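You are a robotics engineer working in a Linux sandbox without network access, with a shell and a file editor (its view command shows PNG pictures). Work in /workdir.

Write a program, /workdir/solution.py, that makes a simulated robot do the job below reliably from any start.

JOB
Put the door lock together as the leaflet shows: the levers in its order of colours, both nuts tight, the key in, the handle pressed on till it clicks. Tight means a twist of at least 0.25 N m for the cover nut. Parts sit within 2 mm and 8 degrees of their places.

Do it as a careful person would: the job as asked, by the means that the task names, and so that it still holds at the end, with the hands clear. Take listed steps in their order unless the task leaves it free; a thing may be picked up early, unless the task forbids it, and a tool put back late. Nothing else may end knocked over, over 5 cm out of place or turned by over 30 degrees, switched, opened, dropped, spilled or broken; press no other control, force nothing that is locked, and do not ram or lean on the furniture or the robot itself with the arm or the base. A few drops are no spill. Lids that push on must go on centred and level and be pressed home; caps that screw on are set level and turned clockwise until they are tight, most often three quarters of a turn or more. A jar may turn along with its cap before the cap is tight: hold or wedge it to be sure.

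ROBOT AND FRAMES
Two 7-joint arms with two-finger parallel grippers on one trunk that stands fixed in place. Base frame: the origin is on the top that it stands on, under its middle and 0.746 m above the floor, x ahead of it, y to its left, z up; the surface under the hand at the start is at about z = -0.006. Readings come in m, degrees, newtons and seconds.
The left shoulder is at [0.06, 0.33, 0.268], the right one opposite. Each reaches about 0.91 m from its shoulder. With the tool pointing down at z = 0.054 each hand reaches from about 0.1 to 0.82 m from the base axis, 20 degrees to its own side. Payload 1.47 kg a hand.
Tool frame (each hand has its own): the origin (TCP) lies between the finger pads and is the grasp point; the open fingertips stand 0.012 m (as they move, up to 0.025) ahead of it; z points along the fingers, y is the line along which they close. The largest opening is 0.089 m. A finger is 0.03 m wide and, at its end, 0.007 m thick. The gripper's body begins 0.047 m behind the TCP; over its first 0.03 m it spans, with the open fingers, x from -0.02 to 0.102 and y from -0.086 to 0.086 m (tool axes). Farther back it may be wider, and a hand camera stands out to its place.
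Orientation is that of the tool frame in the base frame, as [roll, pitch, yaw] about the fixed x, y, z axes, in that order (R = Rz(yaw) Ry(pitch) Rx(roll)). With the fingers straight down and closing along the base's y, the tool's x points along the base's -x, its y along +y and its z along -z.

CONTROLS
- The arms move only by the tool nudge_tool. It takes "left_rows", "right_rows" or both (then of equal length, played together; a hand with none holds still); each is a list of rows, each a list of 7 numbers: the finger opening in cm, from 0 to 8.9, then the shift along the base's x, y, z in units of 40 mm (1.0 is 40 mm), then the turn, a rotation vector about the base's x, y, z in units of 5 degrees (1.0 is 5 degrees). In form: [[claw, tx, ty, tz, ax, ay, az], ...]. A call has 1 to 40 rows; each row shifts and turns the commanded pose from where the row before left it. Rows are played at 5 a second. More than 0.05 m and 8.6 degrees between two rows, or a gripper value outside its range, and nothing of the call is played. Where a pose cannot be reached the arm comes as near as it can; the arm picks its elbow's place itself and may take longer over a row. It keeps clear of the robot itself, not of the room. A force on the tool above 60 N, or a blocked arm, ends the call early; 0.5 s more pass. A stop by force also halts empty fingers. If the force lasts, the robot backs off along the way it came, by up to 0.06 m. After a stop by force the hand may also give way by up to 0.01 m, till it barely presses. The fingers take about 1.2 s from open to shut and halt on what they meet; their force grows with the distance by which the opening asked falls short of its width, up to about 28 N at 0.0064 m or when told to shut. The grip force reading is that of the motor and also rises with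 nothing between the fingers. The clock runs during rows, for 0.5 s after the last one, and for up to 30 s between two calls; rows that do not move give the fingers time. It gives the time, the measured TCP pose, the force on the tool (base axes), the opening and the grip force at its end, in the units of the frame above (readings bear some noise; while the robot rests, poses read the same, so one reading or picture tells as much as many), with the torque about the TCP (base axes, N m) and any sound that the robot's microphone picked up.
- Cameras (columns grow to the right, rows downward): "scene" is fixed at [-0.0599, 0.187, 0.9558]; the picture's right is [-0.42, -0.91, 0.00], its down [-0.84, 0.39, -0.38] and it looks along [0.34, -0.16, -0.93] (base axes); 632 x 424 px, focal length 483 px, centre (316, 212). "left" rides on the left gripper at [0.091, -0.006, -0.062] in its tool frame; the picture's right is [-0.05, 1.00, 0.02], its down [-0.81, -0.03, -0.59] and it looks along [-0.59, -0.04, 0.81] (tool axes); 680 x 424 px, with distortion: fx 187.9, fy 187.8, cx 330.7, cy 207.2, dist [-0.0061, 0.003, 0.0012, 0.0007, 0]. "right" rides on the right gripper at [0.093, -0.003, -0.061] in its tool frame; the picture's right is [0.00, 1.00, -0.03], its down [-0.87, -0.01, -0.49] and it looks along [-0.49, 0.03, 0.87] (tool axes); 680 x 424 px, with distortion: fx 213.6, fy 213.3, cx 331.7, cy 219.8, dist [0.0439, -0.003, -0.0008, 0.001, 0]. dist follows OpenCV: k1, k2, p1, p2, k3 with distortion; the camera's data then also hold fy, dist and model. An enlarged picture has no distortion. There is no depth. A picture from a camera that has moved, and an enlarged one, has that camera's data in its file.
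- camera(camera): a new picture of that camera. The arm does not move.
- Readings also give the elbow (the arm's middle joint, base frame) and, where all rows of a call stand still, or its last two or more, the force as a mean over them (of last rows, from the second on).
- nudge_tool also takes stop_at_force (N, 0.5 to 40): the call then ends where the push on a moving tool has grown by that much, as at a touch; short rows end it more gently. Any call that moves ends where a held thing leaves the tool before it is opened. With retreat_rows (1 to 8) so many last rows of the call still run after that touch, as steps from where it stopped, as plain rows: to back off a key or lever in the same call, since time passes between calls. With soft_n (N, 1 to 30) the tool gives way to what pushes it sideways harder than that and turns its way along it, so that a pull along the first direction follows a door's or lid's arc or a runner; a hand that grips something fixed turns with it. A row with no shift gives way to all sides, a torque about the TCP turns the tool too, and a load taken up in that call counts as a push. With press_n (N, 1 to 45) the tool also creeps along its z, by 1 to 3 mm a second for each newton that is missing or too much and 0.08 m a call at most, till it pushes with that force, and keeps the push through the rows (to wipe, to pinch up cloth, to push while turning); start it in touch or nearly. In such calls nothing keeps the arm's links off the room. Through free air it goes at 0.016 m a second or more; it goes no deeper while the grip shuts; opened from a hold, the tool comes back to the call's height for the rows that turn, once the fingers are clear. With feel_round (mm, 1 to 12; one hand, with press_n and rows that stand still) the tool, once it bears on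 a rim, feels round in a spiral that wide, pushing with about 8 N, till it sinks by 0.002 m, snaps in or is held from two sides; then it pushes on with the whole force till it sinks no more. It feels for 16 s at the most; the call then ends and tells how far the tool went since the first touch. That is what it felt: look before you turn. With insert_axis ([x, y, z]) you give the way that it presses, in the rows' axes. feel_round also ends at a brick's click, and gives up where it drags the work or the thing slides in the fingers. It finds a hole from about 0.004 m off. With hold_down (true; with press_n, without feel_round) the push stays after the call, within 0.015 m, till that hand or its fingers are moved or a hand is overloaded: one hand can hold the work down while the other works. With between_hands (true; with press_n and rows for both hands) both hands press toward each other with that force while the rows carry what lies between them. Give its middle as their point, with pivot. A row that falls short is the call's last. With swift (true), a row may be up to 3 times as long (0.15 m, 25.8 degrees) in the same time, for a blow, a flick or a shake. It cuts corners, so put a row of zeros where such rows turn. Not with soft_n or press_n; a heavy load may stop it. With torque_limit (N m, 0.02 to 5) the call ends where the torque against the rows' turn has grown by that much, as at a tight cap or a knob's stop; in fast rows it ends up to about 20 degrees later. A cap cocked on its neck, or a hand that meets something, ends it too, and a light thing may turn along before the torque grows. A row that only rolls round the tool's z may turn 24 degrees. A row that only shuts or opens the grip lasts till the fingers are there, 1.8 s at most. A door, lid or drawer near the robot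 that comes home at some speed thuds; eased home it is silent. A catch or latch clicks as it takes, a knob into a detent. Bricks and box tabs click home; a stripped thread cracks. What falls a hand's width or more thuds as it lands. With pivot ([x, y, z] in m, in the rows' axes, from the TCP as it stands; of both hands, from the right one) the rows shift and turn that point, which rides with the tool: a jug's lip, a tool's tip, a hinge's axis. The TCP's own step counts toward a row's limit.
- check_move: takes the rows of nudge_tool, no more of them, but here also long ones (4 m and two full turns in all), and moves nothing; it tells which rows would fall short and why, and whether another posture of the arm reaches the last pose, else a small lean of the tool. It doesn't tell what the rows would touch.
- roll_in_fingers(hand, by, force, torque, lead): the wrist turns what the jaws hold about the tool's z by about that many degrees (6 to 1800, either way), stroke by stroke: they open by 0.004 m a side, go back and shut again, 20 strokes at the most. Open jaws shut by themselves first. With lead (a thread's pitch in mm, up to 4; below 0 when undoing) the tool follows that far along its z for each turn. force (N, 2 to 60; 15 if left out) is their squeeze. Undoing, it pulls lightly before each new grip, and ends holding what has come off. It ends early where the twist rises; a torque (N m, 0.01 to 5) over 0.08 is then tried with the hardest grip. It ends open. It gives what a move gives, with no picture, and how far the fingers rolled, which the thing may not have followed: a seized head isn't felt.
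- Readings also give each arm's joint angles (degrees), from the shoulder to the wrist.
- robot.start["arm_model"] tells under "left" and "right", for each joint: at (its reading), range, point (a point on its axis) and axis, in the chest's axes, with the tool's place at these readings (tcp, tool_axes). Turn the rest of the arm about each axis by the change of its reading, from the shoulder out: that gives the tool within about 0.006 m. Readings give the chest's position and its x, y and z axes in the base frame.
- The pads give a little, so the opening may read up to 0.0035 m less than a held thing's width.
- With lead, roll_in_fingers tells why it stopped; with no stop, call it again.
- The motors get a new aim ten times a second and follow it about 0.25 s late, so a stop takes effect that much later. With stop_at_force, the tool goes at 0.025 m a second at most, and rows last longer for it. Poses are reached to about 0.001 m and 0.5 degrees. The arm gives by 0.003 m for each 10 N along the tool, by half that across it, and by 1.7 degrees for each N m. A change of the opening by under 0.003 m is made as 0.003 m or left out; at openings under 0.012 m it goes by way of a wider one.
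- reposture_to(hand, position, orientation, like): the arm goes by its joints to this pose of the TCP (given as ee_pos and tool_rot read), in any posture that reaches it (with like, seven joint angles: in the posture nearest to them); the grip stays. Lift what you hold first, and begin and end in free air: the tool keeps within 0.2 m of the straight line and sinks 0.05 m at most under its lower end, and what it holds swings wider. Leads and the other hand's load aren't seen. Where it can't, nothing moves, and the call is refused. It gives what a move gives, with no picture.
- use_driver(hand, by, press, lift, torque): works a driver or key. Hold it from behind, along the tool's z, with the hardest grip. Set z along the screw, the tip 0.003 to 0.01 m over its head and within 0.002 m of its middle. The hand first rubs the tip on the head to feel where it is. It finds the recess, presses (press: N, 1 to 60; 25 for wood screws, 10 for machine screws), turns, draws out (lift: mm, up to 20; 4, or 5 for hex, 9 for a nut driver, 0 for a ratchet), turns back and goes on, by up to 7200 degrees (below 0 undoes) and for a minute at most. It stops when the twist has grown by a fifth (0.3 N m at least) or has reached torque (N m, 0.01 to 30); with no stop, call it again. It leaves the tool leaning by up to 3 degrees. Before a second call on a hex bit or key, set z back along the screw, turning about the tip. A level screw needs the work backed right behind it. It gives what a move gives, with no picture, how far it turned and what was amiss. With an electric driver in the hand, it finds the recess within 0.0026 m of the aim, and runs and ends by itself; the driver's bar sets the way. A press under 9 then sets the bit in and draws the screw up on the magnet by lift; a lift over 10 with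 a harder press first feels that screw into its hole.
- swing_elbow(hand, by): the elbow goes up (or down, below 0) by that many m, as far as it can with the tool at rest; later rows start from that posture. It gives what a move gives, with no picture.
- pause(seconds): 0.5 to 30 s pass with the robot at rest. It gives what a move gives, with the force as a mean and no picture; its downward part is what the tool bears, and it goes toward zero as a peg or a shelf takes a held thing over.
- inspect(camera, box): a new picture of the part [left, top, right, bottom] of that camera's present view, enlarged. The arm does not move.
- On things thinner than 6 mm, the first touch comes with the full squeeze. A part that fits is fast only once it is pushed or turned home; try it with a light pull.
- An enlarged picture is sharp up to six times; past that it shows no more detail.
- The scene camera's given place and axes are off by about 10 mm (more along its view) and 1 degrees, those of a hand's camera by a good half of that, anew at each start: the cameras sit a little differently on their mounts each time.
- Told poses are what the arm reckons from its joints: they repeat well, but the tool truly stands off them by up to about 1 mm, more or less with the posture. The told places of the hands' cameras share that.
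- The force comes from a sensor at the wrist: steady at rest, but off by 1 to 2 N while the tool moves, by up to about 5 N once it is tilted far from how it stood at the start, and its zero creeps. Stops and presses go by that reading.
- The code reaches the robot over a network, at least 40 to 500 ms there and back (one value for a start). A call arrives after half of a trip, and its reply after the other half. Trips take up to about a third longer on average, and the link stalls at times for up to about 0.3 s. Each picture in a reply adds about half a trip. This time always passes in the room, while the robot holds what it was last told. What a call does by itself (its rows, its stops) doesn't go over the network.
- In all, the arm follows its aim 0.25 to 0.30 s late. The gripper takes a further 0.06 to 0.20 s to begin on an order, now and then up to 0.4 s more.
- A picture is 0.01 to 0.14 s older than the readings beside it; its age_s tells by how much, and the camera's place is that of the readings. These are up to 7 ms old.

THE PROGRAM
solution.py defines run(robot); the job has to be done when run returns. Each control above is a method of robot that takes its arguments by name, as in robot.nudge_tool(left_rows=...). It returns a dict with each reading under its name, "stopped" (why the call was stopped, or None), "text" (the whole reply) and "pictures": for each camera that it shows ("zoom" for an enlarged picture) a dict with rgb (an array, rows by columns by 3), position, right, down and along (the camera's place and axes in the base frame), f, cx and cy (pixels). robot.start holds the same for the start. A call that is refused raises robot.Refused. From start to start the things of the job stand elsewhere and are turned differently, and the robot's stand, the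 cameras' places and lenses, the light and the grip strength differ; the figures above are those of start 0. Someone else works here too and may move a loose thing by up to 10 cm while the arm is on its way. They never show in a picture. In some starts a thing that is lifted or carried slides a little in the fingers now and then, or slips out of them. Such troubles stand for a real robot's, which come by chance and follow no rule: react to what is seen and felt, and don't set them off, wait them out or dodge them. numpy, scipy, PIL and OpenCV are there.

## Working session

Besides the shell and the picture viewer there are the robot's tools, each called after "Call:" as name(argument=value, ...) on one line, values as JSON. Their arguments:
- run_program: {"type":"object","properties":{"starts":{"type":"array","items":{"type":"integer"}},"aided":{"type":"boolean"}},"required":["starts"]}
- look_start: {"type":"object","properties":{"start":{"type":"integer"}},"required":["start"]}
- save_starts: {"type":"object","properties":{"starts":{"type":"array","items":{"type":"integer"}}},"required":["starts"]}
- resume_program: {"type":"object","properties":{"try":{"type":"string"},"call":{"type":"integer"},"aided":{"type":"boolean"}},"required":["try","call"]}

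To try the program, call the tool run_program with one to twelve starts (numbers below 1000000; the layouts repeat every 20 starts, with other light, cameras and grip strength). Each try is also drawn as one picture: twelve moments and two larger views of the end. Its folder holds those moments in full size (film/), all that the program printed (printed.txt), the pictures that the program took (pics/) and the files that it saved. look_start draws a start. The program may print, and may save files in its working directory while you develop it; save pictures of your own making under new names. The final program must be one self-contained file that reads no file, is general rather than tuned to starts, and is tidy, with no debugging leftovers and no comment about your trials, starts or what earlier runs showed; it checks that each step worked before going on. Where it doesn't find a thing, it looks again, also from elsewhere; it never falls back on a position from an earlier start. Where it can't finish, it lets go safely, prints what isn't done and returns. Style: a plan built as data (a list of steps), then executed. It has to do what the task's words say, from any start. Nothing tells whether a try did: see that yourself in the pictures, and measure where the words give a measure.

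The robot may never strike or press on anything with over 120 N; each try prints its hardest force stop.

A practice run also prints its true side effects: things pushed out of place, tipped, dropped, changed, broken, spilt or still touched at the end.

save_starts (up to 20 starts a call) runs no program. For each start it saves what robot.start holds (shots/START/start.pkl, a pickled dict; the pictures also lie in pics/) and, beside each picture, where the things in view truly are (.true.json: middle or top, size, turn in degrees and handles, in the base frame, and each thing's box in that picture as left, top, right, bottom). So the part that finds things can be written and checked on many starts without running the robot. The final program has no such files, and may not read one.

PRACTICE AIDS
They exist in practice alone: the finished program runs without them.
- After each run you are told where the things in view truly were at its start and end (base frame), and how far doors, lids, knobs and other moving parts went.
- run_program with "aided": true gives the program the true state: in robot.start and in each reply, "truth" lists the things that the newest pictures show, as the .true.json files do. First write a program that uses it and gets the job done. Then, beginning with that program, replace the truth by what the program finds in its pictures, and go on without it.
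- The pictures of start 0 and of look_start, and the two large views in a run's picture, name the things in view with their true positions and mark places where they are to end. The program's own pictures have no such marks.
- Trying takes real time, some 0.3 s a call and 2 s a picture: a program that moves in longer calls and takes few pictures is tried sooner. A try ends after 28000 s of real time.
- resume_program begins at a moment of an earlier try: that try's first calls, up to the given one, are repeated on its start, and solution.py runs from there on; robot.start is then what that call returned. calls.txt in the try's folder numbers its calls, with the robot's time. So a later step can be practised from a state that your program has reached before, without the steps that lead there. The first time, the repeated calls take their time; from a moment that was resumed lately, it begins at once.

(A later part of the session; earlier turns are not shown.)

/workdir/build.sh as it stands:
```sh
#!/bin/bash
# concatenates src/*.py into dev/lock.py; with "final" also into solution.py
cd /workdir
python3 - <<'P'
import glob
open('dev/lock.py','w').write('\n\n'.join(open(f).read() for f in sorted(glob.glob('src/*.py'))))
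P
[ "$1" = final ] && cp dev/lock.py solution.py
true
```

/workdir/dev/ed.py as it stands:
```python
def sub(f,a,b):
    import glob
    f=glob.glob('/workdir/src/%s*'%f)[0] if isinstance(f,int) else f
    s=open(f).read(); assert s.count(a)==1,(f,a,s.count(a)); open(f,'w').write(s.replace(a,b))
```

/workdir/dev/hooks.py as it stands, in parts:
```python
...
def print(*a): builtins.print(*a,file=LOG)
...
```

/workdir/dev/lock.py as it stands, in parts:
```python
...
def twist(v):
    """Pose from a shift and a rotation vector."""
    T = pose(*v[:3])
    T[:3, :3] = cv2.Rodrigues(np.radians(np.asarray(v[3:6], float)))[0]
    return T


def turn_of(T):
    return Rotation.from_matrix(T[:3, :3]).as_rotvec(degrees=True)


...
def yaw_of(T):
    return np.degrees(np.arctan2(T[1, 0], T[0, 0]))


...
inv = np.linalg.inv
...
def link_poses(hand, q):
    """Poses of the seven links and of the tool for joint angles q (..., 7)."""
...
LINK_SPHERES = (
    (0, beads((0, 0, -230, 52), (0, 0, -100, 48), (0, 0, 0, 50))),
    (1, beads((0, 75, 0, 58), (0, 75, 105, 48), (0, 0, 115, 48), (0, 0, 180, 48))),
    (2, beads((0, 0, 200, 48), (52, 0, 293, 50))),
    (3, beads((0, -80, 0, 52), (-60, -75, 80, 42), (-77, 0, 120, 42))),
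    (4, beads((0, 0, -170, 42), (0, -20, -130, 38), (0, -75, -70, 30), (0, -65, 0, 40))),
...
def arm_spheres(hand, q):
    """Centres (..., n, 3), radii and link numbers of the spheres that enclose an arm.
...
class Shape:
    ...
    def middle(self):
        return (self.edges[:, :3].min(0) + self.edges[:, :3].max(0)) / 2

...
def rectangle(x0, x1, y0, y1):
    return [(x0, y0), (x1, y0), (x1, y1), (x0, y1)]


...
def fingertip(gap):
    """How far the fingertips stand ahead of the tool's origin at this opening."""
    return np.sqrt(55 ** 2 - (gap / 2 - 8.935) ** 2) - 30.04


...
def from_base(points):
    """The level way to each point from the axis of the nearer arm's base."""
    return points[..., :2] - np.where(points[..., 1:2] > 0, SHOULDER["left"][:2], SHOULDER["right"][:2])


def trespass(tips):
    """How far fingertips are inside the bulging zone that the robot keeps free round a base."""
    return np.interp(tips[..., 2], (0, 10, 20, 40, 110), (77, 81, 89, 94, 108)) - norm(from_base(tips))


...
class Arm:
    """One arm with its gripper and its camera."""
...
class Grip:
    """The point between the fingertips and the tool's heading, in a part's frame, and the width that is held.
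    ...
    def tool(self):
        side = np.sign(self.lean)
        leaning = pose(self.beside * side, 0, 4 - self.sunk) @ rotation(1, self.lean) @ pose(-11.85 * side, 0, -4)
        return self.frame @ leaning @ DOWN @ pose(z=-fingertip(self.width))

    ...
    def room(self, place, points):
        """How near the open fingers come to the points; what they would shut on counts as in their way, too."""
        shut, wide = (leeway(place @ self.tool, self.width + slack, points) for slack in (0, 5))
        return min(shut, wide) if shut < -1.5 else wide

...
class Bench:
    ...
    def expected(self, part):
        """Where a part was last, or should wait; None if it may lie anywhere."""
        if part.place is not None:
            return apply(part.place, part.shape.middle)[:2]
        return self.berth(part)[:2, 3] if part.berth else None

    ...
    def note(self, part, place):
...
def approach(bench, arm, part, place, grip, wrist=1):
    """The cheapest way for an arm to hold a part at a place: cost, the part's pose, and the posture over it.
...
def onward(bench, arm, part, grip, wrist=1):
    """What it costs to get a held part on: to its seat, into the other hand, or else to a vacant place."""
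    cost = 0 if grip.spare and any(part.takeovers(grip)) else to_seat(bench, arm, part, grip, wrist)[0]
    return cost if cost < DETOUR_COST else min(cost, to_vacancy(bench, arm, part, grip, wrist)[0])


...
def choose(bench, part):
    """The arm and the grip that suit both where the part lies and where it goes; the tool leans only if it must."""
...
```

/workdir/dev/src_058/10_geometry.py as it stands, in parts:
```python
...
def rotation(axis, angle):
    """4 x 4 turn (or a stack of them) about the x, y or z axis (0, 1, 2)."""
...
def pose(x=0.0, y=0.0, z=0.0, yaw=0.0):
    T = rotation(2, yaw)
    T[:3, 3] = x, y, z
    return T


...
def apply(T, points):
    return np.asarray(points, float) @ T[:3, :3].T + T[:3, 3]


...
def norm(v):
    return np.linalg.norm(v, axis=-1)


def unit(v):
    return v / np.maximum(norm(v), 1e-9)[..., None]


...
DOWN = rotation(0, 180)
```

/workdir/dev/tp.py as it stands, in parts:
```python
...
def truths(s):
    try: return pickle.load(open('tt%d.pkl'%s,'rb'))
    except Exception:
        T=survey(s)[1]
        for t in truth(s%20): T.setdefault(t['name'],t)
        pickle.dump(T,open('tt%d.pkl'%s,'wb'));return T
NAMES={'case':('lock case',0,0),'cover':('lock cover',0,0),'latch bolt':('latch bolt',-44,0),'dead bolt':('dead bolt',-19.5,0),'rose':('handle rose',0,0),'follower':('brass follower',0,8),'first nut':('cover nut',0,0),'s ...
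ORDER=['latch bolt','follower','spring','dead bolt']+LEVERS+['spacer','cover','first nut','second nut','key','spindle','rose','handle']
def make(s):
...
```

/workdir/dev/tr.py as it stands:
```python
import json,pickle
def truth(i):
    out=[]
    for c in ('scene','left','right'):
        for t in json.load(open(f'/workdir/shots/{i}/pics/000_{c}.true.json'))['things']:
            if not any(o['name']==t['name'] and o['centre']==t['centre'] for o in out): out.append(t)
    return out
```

```bash
cd /workdir && grep -n "trespass\|skirting\|from_base\|BASE_ROOM" src/*.py; grep -n -A16 "^def draw_fingers" src/35_drawings.py; grep -n -A4 "^def fingertip" src/*.py; grep -n -A12 "^def leeway" src/*.py
```

```text
src/50_room.py:5:BODY_MARGIN, FLANGE_MARGIN, BASE_ROOM = 18.0, 130.0, 92.0
src/50_room.py:18:def from_base(points):
src/50_room.py:23:def trespass(tips):
src/50_room.py:25:    return np.interp(tips[..., 2], (0, 10, 20, 40, 110), (77, 81, 89, 94, 108)) - norm(from_base(tips))
src/50_room.py:28:def skirting(tool):
src/50_room.py:31:    return pose(*unit(from_base(tips)) * max(trespass(tips) + 1, 0)) @ tool
src/50_room.py:60:                3 * (norm(from_base(centres[..., -2, :])) - FLANGE_MARGIN), -40 * trespass(centres[..., -1, :]),
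src/50_room.py:85:        q = postures(hand, skirting(high))
src/55_arm.py:77:        rows, targets = [], [skirting(target) for target in targets]
src/70_steps.py:193:    way = min(from_base(apply(start @ arm.held, part.shape.sample(200))), key=norm)
src/70_steps.py:194:    aside = unit(way) * max(BASE_ROOM - norm(way), 0)
src/70_steps.py:249:    tool, shortfall = skirting(tool), (arm.tool - tool)[2, 3]
20:def draw_fingers(gap):
21-    finger = (prism(rounded(1.4, 38.8, -14.6, 14.6, 2.85), 0, 2.05)
22-              + prism(rounded(0, 40, -15.85, 15.85, 4), 2.05, 7, skip=range(4, 11))
23-              + solid([rectangle(17, 50, -11, 11)], 7, 12.7) + solid([rectangle(37, 80, -19, 19)], 2, 24))
24-    finger = finger.moved(pose(0, gap / 2, fingertip(gap), 90) @ rotation(1, 90))
25-    return finger + finger.moved(pose(yaw=180))
26-
27-
28-@functools.lru_cache(1000)
29-def hand_boxes(gap):
30-    """Low and high corners of the boxes that enclose the hand's half on the side of positive y."""
31-    tip, y = fingertip(gap), gap / 2
32-    wedge = [[(-16, y, tip - 50), (16, y + 7.7 + 0.45 * up, tip - up)] for up in range(0, 36, 3)]
33-    return np.array(wedge + [[(-20, y, tip - 50), (20, y + 24, tip - 34)], [(-20, 0, -80), (20, y + 42, tip - 50)],
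34-                             [(-20, 0, -100), (102, 45, -47)]])
35-
36-
src/35_drawings.py:14:def fingertip(gap):
src/35_drawings.py-15-    """How far the fingertips stand ahead of the tool's origin at this opening."""
src/35_drawings.py-16-    return np.sqrt(55 ** 2 - (gap / 2 - 8.935) ** 2) - 30.04
src/35_drawings.py-17-
src/35_drawings.py-18-
src/35_drawings.py:37:def leeway(tool, gap, points):
src/35_drawings.py-38-    """How near the hand comes to the points."""
src/35_drawings.py-39-    points = apply(inv(tool), points)
src/35_drawings.py-40-    points[:, 1] = np.abs(points[:, 1])
src/35_drawings.py-41-    near = points[box_distance(points, (-20, 0, -100), (102, gap / 2 + 42, 25)) < 20]
src/35_drawings.py-42-    return box_distance(near[:, None], *hand_boxes(gap).swapaxes(0, 1)).min(initial=20)
src/35_drawings.py-43-
src/35_drawings.py-44-
src/35_drawings.py-45-def draw_case():
src/35_drawings.py-46-    walls = [(-72.5, -50.3), (69.94, -50.3), (69.94, -47.6), (-69.8, -47.6), (-69.8, 47.6), (69.94, 47.6),
src/35_drawings.py-47-             (69.94, 50.3), (-72.5, 50.3)]
src/35_drawings.py-48-    shape = box(-72.5, 72.5, -50.3, 50.3, 0, FLOOR) + prism(walls, FLOOR, RIM, skip=(1, 5))
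src/35_drawings.py-49-    for *outline, top in ((69.94, 72.5, -50.3, -26.98, RIM), (69.94, 72.5, 3.61, 19.53, RIM),
```

```bash
cd /workdir/dev && export OMP_NUM_THREADS=1; python - <<'E'
from tp import *
for s in range(20,40):
    for n,o in truths(s).items():
        p=np.array(o['centre'])*1000
        b=np.array([60,330*np.sign(p[1])]); d=p[:2]-b
        if np.hypot(*d)<140: print(s,n,p.round(),'r',round(np.hypot(*d)),'az',round(np.degrees(np.arctan2(d[1],d[0]))))
E
(python tp.py 20 21 22 23 24 25 26 27 28 29 > tp_before_a.txt 2>&1 &  python tp.py 30 31 32 33 34 35 36 37 38 39 > tp_before_b.txt 2>&1; wait); cat tp_before_?.txt
```

```text
20 cover nut 2 [106. 223.   3.] r 116 az -67
20 nylon spacer [153. 320.  -4.] r 94 az -6
24 cover nut [179. 336.   4.] r 119 az 3
26 nylon spacer [171. 298.  -2.] r 116 az -16
32 red lock lever [174. 260.  14.] r 134 az -32
32 brass follower [177. 397.  11.] r 135 az 30
35 brass follower [126. 266.   4.] r 92 az -44
36 lock cover [  77. -468.   12.] r 139 az -83
38 blue lock lever [172. 249.  15.] r 138 az -36
38 brass follower [101. 227.  11.] r 111 az -68
20 31s 49 moves firr:r0+13(l20) spar:rL28 5+2(l20) covr:lL28 3+1(l20) sect:lL-45 7+1(l20)
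21 25s 48 moves sprg:lL-1 112+3(l-2) covr:lL15 4+1(l20)
22 42s 41 moves firr:rL-20 2+7(l13) four:rL-20 3+5(l20) spar:r2+13(l18) keyy:r4+15(l20)
23 23s 47 moves sprg:lL15 2+3(l3) covr:lL15 7+1(l20)
24 30s 54 moves latt:l11+3(l20) sprg:lL-20 1+4(l3) firr:r3+13(l20) covr:lL15 7+1(l20) firt:rL15 3+0(l20)
25 26s 46 moves folr:rL-20 4+1(l20) sprg:lL-1 29+4(l-1) firr:r2+14(l19)
26 30s 62 moves sprg:lL-20 3+3(l3) firr:r1+13(l16) spar:rL15 4+2(l20) covr:lL15 10+0(l20)
27 43s 60 moves firr:rL-20 3+11(l20) secr:r5+14(l1) thir:r4+14(l20) four:r2+15(l20) covr:r3+15(l20) sect:lL-20 0+3(l20) keyy:rL15 7+7(l20)
28 62s 73 moves latt:r1+15(l20) folr:l1+13(l19) sprg:r2+14(l2) firr:l6+25(l20) secr:l0+15(l18) thir:l0+15(l20) four:l0+15(l20) spar:lL15 0+5(l20) covr:rL28 8+2(l20) sect:lL15 0+6(l20) keyy:rL15 7+11(l20) spie:r1+15(l20)
29 22s 47 moves
30 25s 44 moves folr:lL-45 6+2(l20) firr:r0+12(l9)
31 25s 58 moves firr:l1+13(l14)
32 23s 38 moves folr:lL-45 7+4(l20) firr:rL-20 8+4(l16)
33 23s 50 moves folr:lL28 4+2(l20)
34 27s 40 moves covr:l10+3(l20) sect:lL-20 5+0(l20)
35 31s 47 moves folrDETOUR:lL30 10+42(l20) sprg:lL-20 9+3(l0) firr:r0+13(l18)
36 53s 84 moves deat:r1+13(l20) firr:lL-45 4+9(l15) thir:r2+14(l20) four:lL-45 7+7(l20) covr:rL28 4+7(l20) sect:lL-20 1+2(l20) keyy:rL15 7+7(l20) spie:r2+13(l17)
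37 23s 44 moves firr:rL-20 4+6(l12)
38 29s 56 moves folr:lL-45 9+3(l20) firr:r1+12(l18) four:rL-20 8+4(l20) rose:rL-20 2+1(l20)
39 27s 52 moves firr:rL-45 9+5(l20)
```

```bash
cd /workdir/dev && rm -rf src_060 && cp -r ../src src_060 && sed -n 60,82p ../src/10_geometry.py && export OMP_NUM_THREADS=1; cat > t61.py <<'E'
from ld import *
E_=np.array([(x, y, z) for x in (-15, 15) for y in (-20, 20) for z in range(24, -20, -6)])
def tres(T):
    p=apply(T,E_);w=from_base(p)
    return (69+19*np.maximum(w[:,0]/norm(w),0.6)+np.interp(p[:,2],(0,35),(-35,0))-norm(w)).max()
def at(base,r,z):
    tip=apply(base,(0,0,24));w=from_base(tip);return pose(*unit(w)*(r-norm(w)),z-tip[2])@base
for lean,yaw,D in ((28,0,[(99.4,82),(98.8,62),(98.9,42),(98.7,29),(94.4,19),(90.8,13),(87.9,7)]),(-45,120,[(103,85),(107.2,65),(106.9,33),(107.5,23),(102.4,16),(99.3,11)])):
    base=pose(154,320,-6,yaw)@Grip(pose(0,0,0.6),15.3,lean,2).tool
    print(lean,[round(tres(at(base,*d)),1) for d in D])
ax=pose(60,330,0,-48)
for lean,roll,D in ((45,180,[(86,20),(79,12),(90,60)]),(55,180,[(87,20),(88,59)]),(30,0,[(88,20),(82,8),(92,45)])):
    print(lean,roll,[round(tres(ax@pose(d,0,z)@rotation(1,lean)@pose(yaw=roll)@DOWN@pose(z=-fingertip(28))),1) for d,z in D])
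E
python t61.py
```

```text
    return np.asarray(points, float) @ T[:3, :3].T + T[:3, 3]


def wrap(angle, period=360.0):
    return (angle + period / 2) % period - period / 2


def norm(v):
    return np.linalg.norm(v, axis=-1)


def unit(v):
    return v / np.maximum(norm(v), 1e-9)[..., None]


def box_distance(points, low, high):
    """Distance from an upright box, negative inside it."""
    beyond = np.maximum(np.subtract(low, points), np.subtract(points, high))
    return norm(np.maximum(beyond, 0)) + np.minimum(beyond.max(-1), 0)


inv = np.linalg.inv
DOWN = rotation(0, 180)
28 [np.float64(2.1), np.float64(2.6), np.float64(2.5), np.float64(2.7), np.float64(1.3), np.float64(2.0), np.float64(2.0)]
-45 [np.float64(7.6), np.float64(3.4), np.float64(3.7), np.float64(1.7), np.float64(3.1), np.float64(2.7)]
45 180 [np.float64(2.5), np.float64(1.5), np.float64(2.4)]
55 180 [np.float64(1.0), np.float64(2.3)]
30 0 [np.float64(2.3), np.float64(0.9), np.float64(2.9)]
```

```bash
cd /workdir/dev && export OMP_NUM_THREADS=1; python - <<'E'
from ed import sub
sub(50,'''def trespass(tips):
    """How far fingertips are inside the bulging zone that the robot keeps free round a base."""
    return np.interp(tips[..., 2], (0, 10, 20, 40, 110), (77, 81, 89, 94, 108)) - norm(from_base(tips))


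def skirting(tool):
    """A tool pose, shifted out of that zone."""
    tips = apply(tool, (0, 0, 24))
    return pose(*unit(from_base(tips)) * max(trespass(tips) + 1, 0)) @ tool
''','''def trespass(tool):
    """How far the fingers are inside the zone that the robot keeps free round a base; it is narrower at the table."""
    points = carried(tool, FINGER_EDGES)
    way, flare = from_base(points), np.interp(points[..., 2], (0, 35, 90, 120), (-35, 0, 0, 9))
    return (67.5 + 19 * np.maximum(unit(way)[..., 0], 0.6) + flare - norm(way)).max(-1)


def skirting(tool):
    """A tool pose, shifted out of that zone."""
    return pose(*unit(from_base(apply(tool, (0, 0, 24)))) * max(trespass(tool) + 1, 0)) @ tool
''')
sub(50,'''UNSEEN_LEAFLET =''','''FINGER_EDGES = np.array([(*corner, z) for corner in rectangle(-15, 15, -20, 20) for z in range(24, -20, -6)])
UNSEEN_LEAFLET =''')
sub(50,'''        centres, radii, links = arm_spheres(hand, q)
        arm, near''','''        (centres, radii, links), tool = arm_spheres(hand, q), link_poses(hand, q)[-1]
        arm, near''')
sub(50,'''-40 * trespass(centres[..., -1, :]),''','''-40 * trespass(tool),''')
sub(50,'''            tool = link_poses(hand, q)[-1]
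            points = load @ np.swapaxes(tool[..., :3, :3], -1, -2) + tool[..., None, :3, 3]
''','''            points = carried(tool, load)
''')
sub(20,'''    centres = [s[:, :3] * mirror @ np.swapaxes(T[k][..., :3, :3], -1, -2) + T[k][..., None, :3, 3]
               for k, s in LINK_SPHERES]
''','''    centres = [carried(T[k], s[:, :3] * mirror) for k, s in LINK_SPHERES]
''')
sub(10,'''def wrap(''','''def carried(T, points):
    """The points as each of a stack of poses moves them."""
    return points @ np.swapaxes(T[..., :3, :3], -1, -2) + T[..., None, :3, 3]


def wrap(''')
sub(55,'''        """Leads the aim straight through the tool poses, by at most `step` and `turn` a row."""''','''        """Leads the aim through the tool poses, straight but for the bases, by at most `step` and `turn` a row."""''')
sub(55,'''            rows += [[self.opening / 10, *(shift / 40 / n).tolist(), *(swing / 5 / n).tolist()]] * n
''','''            trail = [skirting(pose(*shift * k / n) @ a @ twist(np.r_[0, 0, 0, turn_of(inv(a) @ b) * k / n]))[:3, 3]
                     for k in range(1, n)]
            for stride in np.diff([a[:3, 3], *trail, b[:3, 3]], axis=0):
                rows.append([self.opening / 10, *(stride / 40).tolist(), *(swing / 5 / n).tolist()])
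''')
E
cd .. && ./build.sh && cd dev && (python tp.py 20 21 22 23 24 25 26 27 28 29 > tp_after_a.txt 2>&1 &  python tp.py 30 31 32 33 34 35 36 37 38 39 > tp_after_b.txt 2>&1; wait); diff <(cat tp_before_?.txt | sed 's/ [0-9]*s / /') <(cat tp_after_?.txt| sed 's/ [0-9]*s / /'); cut -d' ' -f2 tp_after_?.txt | tr '\n' ' '
```

```text
1c1
< 20 49 moves firr:r0+13(l20) spar:rL28 5+2(l20) covr:lL28 3+1(l20) sect:lL-45 7+1(l20)
---
> 20 49 moves firr:r0+13(l20) spar:rL-45 11+3(l20) covr:lL28 3+1(l20) sect:lL-45 7+1(l20)
5c5
< 24 54 moves latt:l11+3(l20) sprg:lL-20 1+4(l3) firr:r3+13(l20) covr:lL15 7+1(l20) firt:rL15 3+0(l20)
---
> 24 53 moves latt:l11+3(l20) sprg:lL-20 1+4(l3) firr:r3+13(l20) covr:lL15 7+1(l20) firt:rL15 2+0(l20)
17c17
< 36 84 moves deat:r1+13(l20) firr:lL-45 4+9(l15) thir:r2+14(l20) four:lL-45 7+7(l20) covr:rL28 4+7(l20) sect:lL-20 1+2(l20) keyy:rL15 7+7(l20) spie:r2+13(l17)
---
> 36 83 moves deat:r1+13(l20) firr:lL-45 4+9(l15) thir:r2+14(l20) four:lL-45 7+7(l20) covr:rL28 4+7(l20) sect:lL-20 1+2(l20) keyy:rL15 7+7(l20) spie:r2+13(l17)
33s 29s 45s 24s 30s 26s 29s 43s 61s 24s 27s 28s 25s 24s 28s 30s 52s 23s 29s 26s 
```

```bash
cd /workdir/dev && export OMP_NUM_THREADS=1; cat > t62.py <<'E'
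from tp import *
Arm.follow=follow
s,xy=int(sys.argv[1]),eval(sys.argv[2])
for z in (-8,1):
  for n,yaw in (('spacer',0),('first nut',20),('first nut',100),('rose',0),('follower',0),('follower',70),('follower',160),('follower',250)):
    b=make(s);dz=z-b.room.table;b.room.table=z
    for p in b.parts.values():
        if p.place is not None: b.note(p,pose(z=dz)@p.place)
    P=b.parts[n]
    for o in b.parts.values():
        if o is not P and o.place is not None and norm(b.expected(o)-xy)<30: b.note(o,pose(*b.expected(P),z))
    b.note(P,pose(*xy,z,yaw)@pose(*-P.shape.middle[:2]))
    for m in ORDER[:ORDER.index(n)]: b.parts[m].fitted=b.parts[m].seat
    try:
        arm,g,place,q=choose(b,P)
        print(s,z,n,yaw,arm.hand,'lean',g.lean,g.beside,'spare',g.spare,'yaw',round(yaw_of(place@g.frame)),'c1 %.0f'%approach(b,arm,P,place,g,q[5])[0],'on %.0f'%onward(b,arm,P,g,q[5]),'tres %.1f'%trespass(place@g.tool),flush=True)
    except Setback as e: print(s,z,n,yaw,e,flush=True)
E
(python t62.py 20 "(153,320)" > a.txt 2>&1 & python t62.py 35 "(126,266)" > b.txt 2>&1; wait); cat a.txt b.txt; grep -h "truly, at the start" ../runs/*/printed.txt | head -1 | cut -c1-100
```

```text
20 -8 spacer 0 right lean -45 2 spare False yaw 150 c1 12 on 3 tres -4.2
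20 -8 first nut 20 right lean -45 2 spare False yaw 170 c1 19 on 1 tres -0.2
20 -8 first nut 100 right lean -45 2 spare False yaw 175 c1 13 on 1 tres -0.3
20 -8 rose 0 right lean -45 2 spare False yaw 150 c1 13 on 7 tres -3.7
20 -8 follower 0 right lean 30 19 spare False yaw 0 c1 3 on 41 tres -12.4
20 -8 follower 70 right lean 30 19 spare False yaw -20 c1 2 on 41 tres -18.6
20 -8 follower 160 right lean 30 19 spare False yaw -20 c1 3 on 43 tres -11.2
20 -8 follower 250 right lean 30 19 spare False yaw -20 c1 6 on 41 tres -3.8
20 1 spacer 0 right lean -45 2 spare False yaw 180 c1 15 on 3 tres -0.7
20 1 first nut 20 right lean -45 2 spare True yaw -10 c1 3 on 43 tres -9.3
20 1 first nut 100 right lean -45 2 spare True yaw -5 c1 3 on 43 tres -9.4
20 1 rose 0 no hand can bring the rose to its seat
20 1 follower 0 right lean 30 19 spare False yaw 0 c1 3 on 41 tres -6.8
20 1 follower 70 right lean 30 19 spare False yaw -20 c1 2 on 41 tres -12.9
20 1 follower 160 right lean 30 19 spare False yaw -20 c1 3 on 43 tres -5.6
20 1 follower 250 no hand can bring the follower to its seat
35 -8 spacer 0 right lean 28 2 spare False yaw -45 c1 9 on 3 tres -3.7
35 -8 first nut 20 left lean -45 2 spare False yaw 125 c1 15 on 1 tres -2.6
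35 -8 first nut 100 left lean -45 2 spare False yaw 130 c1 16 on 1 tres -3.9
35 -8 rose 0 right lean 28 2 spare False yaw -45 c1 9 on 1 tres -3.6
35 -8 follower 0 right lean 30 19 spare False yaw -30 c1 4 on 41 tres -16.1
35 -8 follower 70 right lean 30 19 spare False yaw -20 c1 3 on 41 tres -14.9
35 -8 follower 160 right lean 30 19 spare False yaw -20 c1 4 on 41 tres -5.9
35 -8 follower 250 right lean 30 19 spare False yaw -20 c1 5 on 41 tres -0.8
35 1 spacer 0 left lean -45 2 spare False yaw 120 c1 15 on 3 tres -3.1
35 1 first nut 20 left lean -45 2 spare True yaw -40 c1 10 on 44 tres -9.6
35 1 first nut 100 right lean -45 2 spare True yaw -20 c1 15 on 43 tres -2.6
35 1 rose 0 left lean -45 2 spare False yaw 120 c1 16 on 6 tres -2.5
35 1 follower 0 right lean 30 19 spare False yaw -30 c1 4 on 41 tres -10.5
35 1 follower 70 right lean 30 19 spare False yaw -20 c1 3 on 41 tres -9.4
35 1 follower 160 right lean 30 19 spare False yaw -20 c1 6 on 41 tres -0.3
35 1 follower 250 no hand can bring the follower to its seat
```

Call:
save_starts(starts=[100,200,220,240,260,280,300,320,340,360,215,235,255,275,295,315,335,355,375,395])

```text
shots/100: start.pkl, pics/000_scene.true.json, pics/000_right.true.json, pics/000_left.true.json
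shots/200: start.pkl, pics/000_scene.true.json, pics/000_right.true.json, pics/000_left.true.json
shots/220: start.pkl, pics/000_scene.true.json, pics/000_right.true.json, pics/000_left.true.json
shots/240: start.pkl, pics/000_scene.true.json, pics/000_right.true.json, pics/000_left.true.json
shots/260: start.pkl, pics/000_scene.true.json, pics/000_right.true.json, pics/000_left.true.json
shots/280: start.pkl, pics/000_scene.true.json, pics/000_right.true.json, pics/000_left.true.json
shots/300: start.pkl, pics/000_scene.true.json, pics/000_right.true.json, pics/000_left.true.json
shots/320: start.pkl, pics/000_scene.true.json, pics/000_right.true.json, pics/000_left.true.json
shots/340: start.pkl, pics/000_scene.true.json, pics/000_right.true.json, pics/000_left.true.json
shots/360: start.pkl, pics/000_scene.true.json, pics/000_right.true.json, pics/000_left.true.json
shots/215: start.pkl, pics/000_scene.true.json, pics/000_right.true.json, pics/000_left.true.json
shots/235: start.pkl, pics/000_scene.true.json, pics/000_right.true.json, pics/000_left.true.json
shots/255: start.pkl, pics/000_scene.true.json, pics/000_right.true.json, pics/000_left.true.json
shots/275: start.pkl, pics/000_scene.true.json, pics/000_right.true.json, pics/000_left.true.json
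shots/295: start.pkl, pics/000_scene.true.json, pics/000_right.true.json, pics/000_left.true.json
shots/315: start.pkl, pics/000_scene.true.json, pics/000_right.true.json, pics/000_left.true.json
shots/335: start.pkl, pics/000_scene.true.json, pics/000_right.true.json, pics/000_left.true.json
shots/355: start.pkl, pics/000_scene.true.json, pics/000_right.true.json, pics/000_left.true.json
shots/375: start.pkl, pics/000_scene.true.json, pics/000_right.true.json, pics/000_left.true.json
shots/395: start.pkl, pics/000_scene.true.json, pics/000_right.true.json, pics/000_left.true.json
```

```bash
cd /workdir/dev && export OMP_NUM_THREADS=1; python - <<'E'
from tr import truth
import numpy as np
for s in [0,100,200,220,240,260,280,300,320,340,360,15,215,235,255,275,295,315,335,355,375,395]:
    T=truth(s);z=[o for o in T if o['name']=='lock case'][0]['foot_top_z'][0]*1000
    out=[]
    for o in T:
        p=np.array(o['centre'])*1000
        d=p[:2]-np.array([60,330*np.sign(p[1])])
        if np.hypot(*d)<125: out.append((o['name'],p.round().tolist(),round(np.hypot(*d)),o.get('turn_deg',o.get('turn'))))
    print(s,'table',round(z),out)
E
```

```text
0 table -6 [('nylon spacer', [154.0, 320.0, -4.0], 95, None), ('cover nut', [106.0, 223.0, 3.0], 116, None)]
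100 table -6 [('nylon spacer', [153.0, 320.0, -4.0], 94, None)]
200 table -6 [('nylon spacer', [153.0, 320.0, -4.0], 94, None)]
220 table -6 [('nylon spacer', [153.0, 320.0, -4.0], 94, None), ('cover nut', [106.0, 223.0, 3.0], 116, None)]
240 table -6 []
260 table -6 [('nylon spacer', [154.0, 320.0, -4.0], 95, None), ('cover nut', [106.0, 223.0, 3.0], 116, None)]
280 table -6 [('nylon spacer', [153.0, 320.0, -4.0], 94, None), ('cover nut', [106.0, 223.0, 3.0], 116, None)]
300 table -6 []
320 table -6 [('nylon spacer', [153.0, 320.0, -4.0], 94, None)]
340 table -6 [('nylon spacer', [153.0, 320.0, -4.0], 94, None), ('cover nut', [106.0, 223.0, 3.0], 116, None)]
360 table -6 [('nylon spacer', [153.0, 320.0, -4.0], 94, None), ('cover nut', [106.0, 223.0, 3.0], 116, None)]
15 table -8 [('brass follower', [126.0, 266.0, 4.0], 92, None)]
215 table -8 [('brass follower', [126.0, 266.0, 4.0], 92, None)]
235 table -8 []
255 table -8 [('brass follower', [126.0, 266.0, 4.0], 92, None)]
275 table -8 []
295 table -8 []
315 table -8 []
335 table -8 [('brass follower', [126.0, 266.0, 4.0], 92, None)]
355 table -8 [('brass follower', [127.0, 266.0, 4.0], 93, None)]
375 table -8 [('brass follower', [127.0, 266.0, 4.0], 93, None)]
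395 table -8 [('brass follower', [127.0, 266.0, 4.0], 93, None)]
```

```bash
cd /workdir && awk '/^== set_in handle/{p=1} p' runs/060_start155/log.txt | cut -c1-200 | head -150
```

```text
== set_in handle call 1014 cpu 381
   choose right [-12.   0.  31.   0.   0.   0.] lean 0 w 17.6 cost 0  room 20.0 at [ 441. -301.   15.   -0.   -0.  -97.] v274 0s
   #1015 t1996 r repos [ 442.6 -289.   153.9] g44.6 F [-0.5  0.2  2. ] [-74. -42.  73. 138.  46.  65.  68.] cl53  
      fit292 v274 handle: 0.76 seen 301 [-1.55 -0.12 -0.61  0.1  -0.16  0.04] 0.1s 
   #1017 t1998 r nudge [ 442.6 -288.8  154.1] g28.1 F [-0.5  0.5  2.1]  
   #1018 t2001 r nudge [ 443.2 -287.   107.4] g28.1 F [-0.4  0.1  2.1] {'stop_at_force': 6} 
      fit293 v275 handle: 0.74 seen 291 [-0.03  0.1  -0.2  -0.04  0.1  -0.02] 0.1s 
   #1020 t2003 r pause [ 443.  -286.8  107.2] g28.1 F [-0.6  0.1  2. ] {'seconds': 0.6} 
   #1021 t2005 r nudge [ 442.8 -286.7   94.6] g28.1 F [-0.5  0.3  2. ] {'stop_at_force': 5} 
   #1022 t2007 r nudge [ 442.9 -287.2   69.8] g28.1 F [-0.6  0.2  2.1] {'stop_at_force': 5} 
   #1023 t2009 r nudge [ 442.9 -287.    69.9] g17.6 F [-0.5  0.4  2.2]  
   #1024 t2011 r nudge [ 442.5 -286.9  115.1] g17.6 F [-0.7  0.  -0.3]  
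   #1025 t2013 r pause [ 442.5 -286.9  114.9] g17.6 F [-0.5  0.2 -0.3] {'seconds': 0.6} 
   #1026 t2017 r nudge [ 442.5 -286.9   70. ] g17.6 F [-0.6 -0.2  0.4] {'stop_at_force': 5} 
   #1027 t2018 r nudge [ 442.5 -286.7   70. ] g22.0 F [-0.6  0.1  2.1]  
   #1028 t2020 r nudge [ 443. -287.  119.] g22.0 F [-0.7  0.   1.8]  
PRINT Setback: the handle is caught.
   SEEK handle 276
   #1029 t2023 r repos [ 220.2 -331.6  577.6] g22.0 F [-0.6  0.1  1.9] [-38. -35.  19.  80.  -0. 135.   1.] cl75  
   #1030 t2025 l repos [402.1 268.1 552.4] g13.0 F [ 0.6  0.1 -0.1] [ -9. -16.  -1.  79.  -0. 109.   2.] cl131  
   #1031 t2028 l repos [ 429.5 -206.9  201.9] g13.0 F [0.5 0.  0. ] [-51.  19.  -4. 108.   1.  23.   7.] cl131  
   #1032 t2030 l nudge [ 429.2 -206.9  202.1] g88.9 F [0.5 0.2 0. ]  
   cand handle 0.67(441,-300,14 y-96 t0) 0.59(441,-299,17 y-96 t0) 0.58(441,-301,10 y-97 t0) 0.56(453,-205,17 y83 t0) 0.56(454,-199,9 y82 t0) 25s
   #1037 t2060 l repos [ 494.4 -208.7  137.3] g88.9 F [ 0.3 -0.1 -0.1] [-48.  32.  -4. 100.  -5.  18.  17.] cl87  
   #1039 t2063 l repos [ 397.1 -153.1  137. ] g88.9 F [ 0.5 -0.2 -0.5] [-52.  16.  -3. 126.  -3.   9.  11.] cl131  
   #1041 t2066 l repos [ 397.8 -264.6  137.5] g88.9 F [ 0.5  0.2 -0.4] [-62.  30.   2. 103.   2.  17.  -0.] cl125  
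   cand handle 0.61(442,-299,17 y-97 t0) 0.46(445,-297,2 y-92 t0) 0.39(443,-299,-6 y-90 t0) 0.33(452,-299,9 y-88 t0) 0.32(450,-301,14 y-90 t0) 3s
   cand handle 0.56(441,-300,14 y-96 t0) 0.39(445,-300,-6 y-96 t0) 0.37(457,-203,-6 y82 t0) 0.34(419,-309,18 y-97 t89) 0.28(443,-309,9 y-96 t0) 3s
   cand handle 0.54(440,-300,17 y-97 t0) 0.53(442,-299,9 y-96 t0) 0.53(440,-300,14 y-99 t0) 0.50(439,-300,25 y-99 t0) 0.49(453,-207,9 y83 t0) 2s
      fit294 v282 handle: 0.49 seen 758 [ 0.58 -0.26 -0.46 -0.73  0.72 -0.09] 0.2s CONFIRM
      fit295 v282 handle: 0.33 seen 792 [ 0.15  0.1   0.95 -0.84 -0.7   0.48] 0.2s CONFIRM
      fit296 v282 handle: 0.32 seen 806 [ 0.53  0.81 -2.68 -0.05 -0.09 -1.79] 0.2s CONFIRM
      fit297 v282 handle: 0.24 seen 787 [-0.04  0.15 -0.3   0.28  0.29 -0.3 ] 0.2s CONFIRM
      fit298 v282 handle: 0.58 seen 770 [ 0.    0.13 -1.06  0.17 -0.27 -0.24] 0.2s CONFIRM
      fit299 v282 handle: 0.34 seen 788 [ 0.1   0.37 -0.75  0.58 -0.18  0.02] 0.2s CONFIRM
      fit300 v282 handle: 0.29 seen 824 [-0.28 -0.49 -2.84  0.27  0.25  0.26] 0.3s CONFIRM
      fit301 v282 handle: 0.23 seen 1079 [ 3.62 -0.53 -0.18 -0.15  0.22  0.18] 0.3s CONFIRM
      fit302 v282 handle: 0.49 seen 756 [-0.4   1.68 -1.04 -0.76  0.72 -0.11] 0.2s CONFIRM
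      fit303 v282 handle: 0.58 seen 775 [ 0.97 -0.47  4.1   0.18 -0.23 -0.61] 0.2s CONFIRM
      fit304 v282 handle: 0.58 seen 770 [-0.02 -0.93 -0.67  0.19 -0.28  2.05] 0.2s CONFIRM
      fit305 v282 handle: 0.36 seen 753 [-0.57  0.23 -3.05 -0.28  0.78  1.95] 0.2s CONFIRM
      fit306 v282 handle: 0.30 seen 1076 [ 0.38 -1.33  0.11 -2.63 -0.8  -5.28] 2.1s CONFIRM
      fit307 v282 handle: 0.58 seen 770 [-0.01  0.02  0.08  0.01 -0.08  0.03] 1.9s CONFIRM
   EXAMINED handle at [ 448. -253.   41.] -> 0.58 [ 447.4 -252.7   40.2] up [0. 0. 1.] low 20.3 v282 15s
   LOOSE handle [288.68 191.74 -14.72   0.18  -0.21   0.33]
   CHOOSE right [-12.   0.  31.   0.   0.   0.] lean 0 w 17.6 cost 0  room 20.0 at [ 442. -301.   14.   -0.   -0.  -97.] v283 1s
   #1043 t2084 l repos [ 402.8 -269.5  344. ] g88.9 F [0.6 0.  0. ] [-61.  21.   0.  83.   3.  47.  -0.] cl76  
   #1044 t2087 l repos [296.3 350.9 593.8] g88.9 F [ 0.5  0.1 -0.4] [  4. -20.   0.  70.   0. 130.   0.] cl131  
   #1045 t2089 r repos [ 442.4 -288.3  153.7] g22.0 F [-0.6  0.4  2.3] [-74. -43.  74. 138.  46.  66.  68.] cl53  
      fit308 v283 handle: 0.79 seen 301 [-1.75 -0.61 -0.12 -0.12  0.18  0.12] 0.1s 
   #1047 t2091 r nudge [ 442.6 -288.2  154. ] g28.1 F [-0.4  0.4  2.3]  
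   #1048 t2094 r nudge [ 443.2 -287.   105.9] g28.1 F [-0.8  0.4  2.4] {'stop_at_force': 6} 
      fit309 v284 handle: 0.73 seen 291 [-0.09 -0.19  0.11 -0.06  0.11  0.02] 0.1s 
   #1050 t2096 r pause [ 443.2 -286.9  106.1] g28.1 F [-0.6  0.5  2.3] {'seconds': 0.6} 
   #1051 t2098 r nudge [ 443.  -287.2   94. ] g28.1 F [-0.6  0.3  2.4] {'stop_at_force': 5} 
   #1052 t2100 r nudge [ 442.6 -286.8   68.6] g28.1 F [-0.6  0.3  2.4] {'stop_at_force': 5} 
   #1053 t2102 r nudge [ 442.6 -286.7   68.7] g17.6 F [-0.5  0.2  2.5]  
   #1054 t2104 r nudge [ 442.5 -287.1  114.2] g17.6 F [-0.5  0.2 -0.1]  
   #1055 t2106 r pause [ 442.4 -286.9  113.9] g17.6 F [-0.6  0.2 -0.2] {'seconds': 0.6} 
   #1056 t2110 r nudge [ 442.6 -287.    69.2] g17.6 F [-0.6  0.2  0.2] {'stop_at_force': 5} 
   #1057 t2112 r nudge [ 442.6 -286.8   69.3] g22.0 F [-0.5  0.3  2.2]  
   #1058 t2114 r nudge [ 443.2 -287.2  119. ] g22.0 F [-0.8  0.2  2.1]  
PRINT Setback: the handle is caught.
   SEEK handle 285
   #1059 t2116 r repos [ 220.4 -331.3  578. ] g22.0 F [-0.6  0.2  2.3] [-38. -35.  20.  80.  -0. 135.   1.] cl76  
   #1060 t2118 l repos [401.2 267.  551. ] g88.9 F [ 0.8  0.1 -0.3] [-10. -16.  -1.  80.   0. 109.   2.] cl131  
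   #1061 t2120 l repos [ 429.1 -207.1  201.4] g88.9 F [ 0.5 -0.1 -0.2] [-52.  19.  -4. 109.   1.  23.   7.] cl131  
   cand handle 0.67(441,-301,14 y-97 t0) 0.59(441,-300,17 y-97 t0) 0.59(441,-302,10 y-97 t0) 0.56(454,-199,9 y82 t0) 0.55(454,-200,17 y82 t0) 25s
   #1066 t2149 l repos [ 494.  -209.8  136.7] g88.9 F [ 0.5 -0.1 -0.1] [-48.  32.  -4. 100.  -4.  19.  16.] cl87  
   #1068 t2151 l repos [ 397.  -153.2  136.1] g88.9 F [ 0.8  0.3 -0.1] [-53.  16.  -2. 126.  -2.   8.  10.] cl131  
   #1070 t2154 l repos [ 397.6 -266.1  136.6] g88.9 F [0.8 0.2 0.1] [-62.  31.   2. 102.   3.  18.  -1.] cl123  
   cand handle 0.59(442,-300,17 y-97 t0) 0.43(445,-297,2 y-92 t0) 0.40(442,-300,-6 y-91 t0) 0.36(454,-207,17 y82 t0) 0.36(448,-295,14 y-103 t0) 2s
   cand handle 0.57(441,-300,14 y-96 t0) 0.54(441,-300,16 y-96 t0) 0.40(445,-300,-6 y-97 t0) 0.37(457,-203,-6 y82 t0) 0.30(441,-300,25 y-92 t0) 2s
   cand handle 0.53(440,-300,17 y-97 t0) 0.53(441,-300,14 y-97 t0) 0.51(441,-300,9 y-98 t0) 0.50(439,-300,25 y-99 t0) 0.47(440,-300,14 y-104 t0) 3s
      fit310 v291 handle: 0.48 seen 758 [ 0.14 -0.26 -0.34 -0.99  0.45  0.07] 0.3s CONFIRM
      fit311 v291 handle: 0.29 seen 787 [-0.95  2.42  0.07 -0.96  0.67 -1.31] 0.3s CONFIRM
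      fit312 v291 handle: 0.31 seen 808 [ 0.14  0.6  -0.17 -0.12  0.04 -0.82] 0.3s CONFIRM
      fit313 v291 handle: 0.29 seen 806 [ 3.61  0.33 -0.25  0.74 -0.34  0.38] 0.3s CONFIRM
      fit314 v291 handle: 0.60 seen 775 [ 0.3   0.16 -0.96  0.12 -0.47 -0.17] 0.3s CONFIRM
      fit315 v291 handle: 0.60 seen 775 [ 0.75  0.46 -2.53  0.12 -0.5  -0.27] 0.2s CONFIRM
      fit316 v291 handle: 0.34 seen 766 [ 0.55 -0.84 -0.96 -0.78 -1.02 -1.88] 0.3s CONFIRM
      fit317 v291 handle: 0.29 seen 824 [-0.02 -0.37 -2.65  0.8   0.1   0.07] 0.3s CONFIRM
      fit318 v291 handle: 0.47 seen 762 [-0.52  1.48 -0.83 -1.04  0.45 -0.04] 0.2s CONFIRM
      fit319 v291 handle: 0.60 seen 775 [ 0.01  0.23 -0.58  0.13 -0.48  0.06] 0.2s CONFIRM
      fit320 v291 handle: 0.40 seen 778 [-0.25 -0.91 -0.16 -0.36 -0.17  1.85] 0.3s CONFIRM
      fit321 v291 handle: 0.44 seen 758 [-0.75 -0.22 -6.5   2.53  0.66  2.31] 0.3s CONFIRM
      fit322 v291 handle: 0.60 seen 775 [-0.   -0.   -0.01  0.01 -0.03  0.  ] 1.9s CONFIRM
   EXAMINED handle at [ 448. -253.   41.] -> 0.60 [ 447.4 -253.1   40.5] up [0.01 0.   1.  ] low 20.8 v291 13s
   LOOSE handle [289.2  191.71 -14.27   0.13  -0.46   0.34]
   CHOOSE right [-12.   0.  31.   0.   0.   0.] lean 0 w 17.6 cost 0  room 20.0 at [ 441. -301.   14.   -0.   -0.  -97.] v292 1s
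   #1072 t2170 l repos [ 405.1 -268.2  342.7] g88.9 F [ 0.7  0.1 -0.1] [-62.  21.   1.  83.   4.  47.  -1.] cl75  
   #1073 t2173 l repos [296.4 351.1 593.9] g88.9 F [ 1.  -0.3  0.1] [  4. -20.   0.  70.   0. 130.  -0.] cl131  
   #1074 t2175 r repos [ 443.  -289.2  153.4] g22.0 F [-0.3  0.5  2.3] [-75. -43.  74. 138.  46.  65.  68.] cl53  
      fit323 v292 handle: 0.79 seen 302 [-1.54 -0.78 -0.1  -0.04  0.39  0.01] 0.1s 
   #1076 t2177 r nudge [ 442.9 -288.5  154.2] g28.1 F [-0.4  0.3  2.2]  
   #1077 t2180 r nudge [ 442.3 -288.2  106.7] g28.1 F [-0.3  0.4  2.3] {'stop_at_force': 6} 
      fit324 v293 handle: 0.75 seen 291 [-0.27  0.04 -0.14 -0.    0.08 -0.  ] 0.1s 
   #1079 t2182 r pause [ 442.4 -288.1  106.9] g28.1 F [-0.4  0.3  2.4] {'seconds': 0.6} 
   #1080 t2184 r nudge [ 441.9 -287.6   95.4] g28.1 F [-0.5  0.1  2.4] {'stop_at_force': 5} 
   #1081 t2186 r nudge [ 442.2 -287.7   69.5] g28.1 F [-0.5  0.2  2.3] {'stop_at_force': 5} 
   #1082 t2188 r nudge [ 442.1 -287.6   69.6] g17.6 F [-0.5  0.1  2.5]  
   #1083 t2190 r nudge [ 441.7 -288.2  115.3] g17.6 F [-0.3  0.3  0. ]  
   #1084 t2192 r pause [ 441.8 -288.2  115.1] g17.6 F [-0.4  0.2  0. ] {'seconds': 0.6} 
   #1085 t2196 r nudge [ 441.5 -288.2   69.9] g17.6 F [-0.5  0.3  0.3] {'stop_at_force': 5} 
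   #1086 t2197 r nudge [ 441.6 -288.3   70. ] g22.0 F [-0.5  0.3  2.3]  
   #1087 t2199 r nudge [ 441.5 -288.4  119.9] g22.0 F [-0.5  0.3  2.1]  
PRINT Setback: the handle is caught.
   SEEK handle 294
   #1088 t2202 r repos [ 220.1 -331.6  577.8] g22.0 F [-0.3  0.2  2.3] [-38. -35.  19.  80.  -0. 135.   1.] cl75  
   #1089 t2203 l repos [401.1 265.9 551.2] g88.9 F [ 1.3  0.  -0.2] [-10. -16.  -1.  80.  -0. 109.   2.] cl131  
   #1090 t2206 l repos [ 428.2 -208.4  201.2] g88.9 F [ 0.4 -0.1  0.2] [-52.  19.  -4. 109.   0.  23.   7.] cl131  
   cand handle 0.66(441,-301,14 y-97 t0) 0.59(441,-300,17 y-97 t0) 0.58(441,-302,10 y-97 t0) 0.58(453,-205,17 y82 t0) 0.57(454,-199,9 y82 t0) 26s
   #1095 t2235 l repos [ 494.6 -209.3  136.5] g88.9 F [ 1.   1.2 -0.2] [-47.  32.  -4. 100.  -5.  18.  17.] cl87  
   #1097 t2237 l repos [ 397.4 -153.5  137.2] g88.9 F [0.7 0.5 0.1] [-52.  16.  -3. 126.  -3.   8.  11.] cl131  
   #1099 t2240 l repos [ 397.9 -266.2  136.6] g88.9 F [0.3 0.9 0.6] [-62.  31.   2. 102.   2.  17.  -0.] cl124  
   cand handle 0.60(442,-300,17 y-97 t0) 0.45(445,-298,2 y-92 t0) 0.44(435,-306,-6 y-94 t0) 0.35(454,-207,17 y82 t0) 0.33(452,-300,9 y-88 t0) 3s
   cand handle 0.57(440,-301,14 y-96 t0) 0.50(440,-299,17 y-96 t0) 0.34(418,-308,18 y-97 t89) 0.33(403,-297,35 y-94 t89) 0.30(441,-301,25 y-92 t0) 2s
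   cand handle 0.56(440,-301,17 y-97 t0) 0.56(440,-301,14 y-97 t0) 0.54(442,-300,9 y-96 t0) 0.50(439,-301,25 y-96 t0) 0.49(453,-205,9 y83 t0) 2s
      fit325 v300 handle: 0.61 seen 775 [ 0.72 -1.26 -3.54  0.18 -0.52  0.31] 0.2s CONFIRM
      fit326 v300 handle: 0.34 seen 791 [ 0.23 -0.14  1.1  -0.97 -1.24  0.83] 0.2s CONFIRM
      fit327 v300 handle: 0.27 seen 808 [ 0.33  1.43 -0.16  0.22  0.08 -1.98] 0.3s CONFIRM
      fit328 v300 handle: 0.30 seen 779 [ 2.05  2.02  0.68 -1.47 -0.26  0.8 ] 0.2s CONFIRM
      fit329 v300 handle: 0.61 seen 775 [ 0.33  0.26 -1.2   0.13 -0.52 -0.16] 0.3s CONFIRM
      fit330 v300 handle: 0.58 seen 752 [ 1.75  0.82 -3.41  0.18 -0.14 -0.41] 0.3s CONFIRM
      fit331 v300 handle: 0.29 seen 1079 [ 4.38 -6.34  0.82 -1.21 -0.01 -0.68] 0.3s CONFIRM
      fit332 v300 handle: 0.24 seen 1101 [-0.56 -0.31 -0.65 -0.76  2.24 -1.87] 0.3s CONFIRM
      fit333 v300 handle: 0.59 seen 754 [-0.    0.65 -3.87  0.12 -0.45  0.14] 0.2s CONFIRM
      fit334 v300 handle: 0.61 seen 775 [-0.05  0.21 -0.86  0.15 -0.53  0.04] 0.2s CONFIRM
      fit335 v300 handle: 0.52 seen 767 [ 0.42  0.18  3.63  2.55  0.2  -0.41] 0.2s CONFIRM
      fit336 v300 handle: 0.30 seen 774 [-0.42 -0.33  0.84  1.15  0.17  2.25] 0.2s CONFIRM
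      fit337 v300 handle: 0.32 seen 1086 [ 0.22 -2.76  0.46  0.28  0.61  2.88] 2.0s CONFIRM
      fit338 v300 handle: 0.60 seen 775 [-0.   -0.   -0.01 -0.01 -0.03  0.  ] 1.9s CONFIRM
   EXAMINED handle at [ 448. -253.   40.] -> 0.61 [ 447.  -253.7   40.1] up [0.01 0.   1.  ] low 20.4 v300 15s
   LOOSE handle [289.82 191.38 -14.57   0.16  -0.5    0.35]
   CHOOSE right [-40.   0.  48.   1.   0. 180.] lean 0.0 w 12.4 cost 20 SPARE room 20.0 at [ 441. -302.   14.   -0.   -1.  -97.] v301 2s
   #1101 t2258 l repos [ 403.8 -269.6  341.9] g88.9 F [0.5 0.3 0.1] [-61.  21.   1.  82.   3.  48.  -1.] cl75  
   #1102 t2261 l repos [295.9 350.6 594.3] g88.9 F [0.4 0.3 0. ] [  4. -20.   0.  70.  -0. 130.  -0.] cl131  
   #1103 t2264 r repos [ 445.9 -261.6  171.5] g22.0 F [-0.3  0.2  2.2] [-61. -28.  66. 137.  30.  59. -97.] cl105  
      fit339 v301 handle: 0.76 seen 206 [ 0.09  0.5   0.28 -0.35 -0.08  0.  ] 0.1s 
   #1105 t2266 r nudge [ 445.9 -261.7  171.7] g22.0 F [-0.2  0.3  2.1]  
   #1106 t2269 r nudge [ 447.  -261.4  107.3] g22.0 F [-0.4  0.2  2.3] {'stop_at_force': 6} 
      fit340 v302 handle: 0.74 seen 207 [-0.54 -0.13  0.36 -0.05  0.26  0.  ] 0.1s 
   #1108 t2271 r pause [ 447.2 -261.5  107.6] g22.0 F [-0.2  0.3  2.3] {'seconds': 0.6} 
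   #1109 t2273 r nudge [ 447.2 -261.4   95.5] g22.0 F [-0.2  0.5  2.1] {'stop_at_force': 5} 
   #1110 t2274 r nudge [ 447.1 -261.4   87.6] g22.0 F [-0.1  0.6  2.1] {'stop_at_force': 5} 
   #1111 t2276 r nudge [ 448.7 -261.7   91. ] g0.0 F [-1.1  0.4 10.2]  
   #1112 t2278 r nudge [ 448.5 -262.    90.9] g16.9 F [-0.2  0.3  2. ]  
   #1113 t2280 r nudge [ 447.4 -261.5  119.1] g16.9 F [-0.2  0.1  2. ]  
PRINT Setback: the fingers missed the handle.
   SEEK handle 303
```

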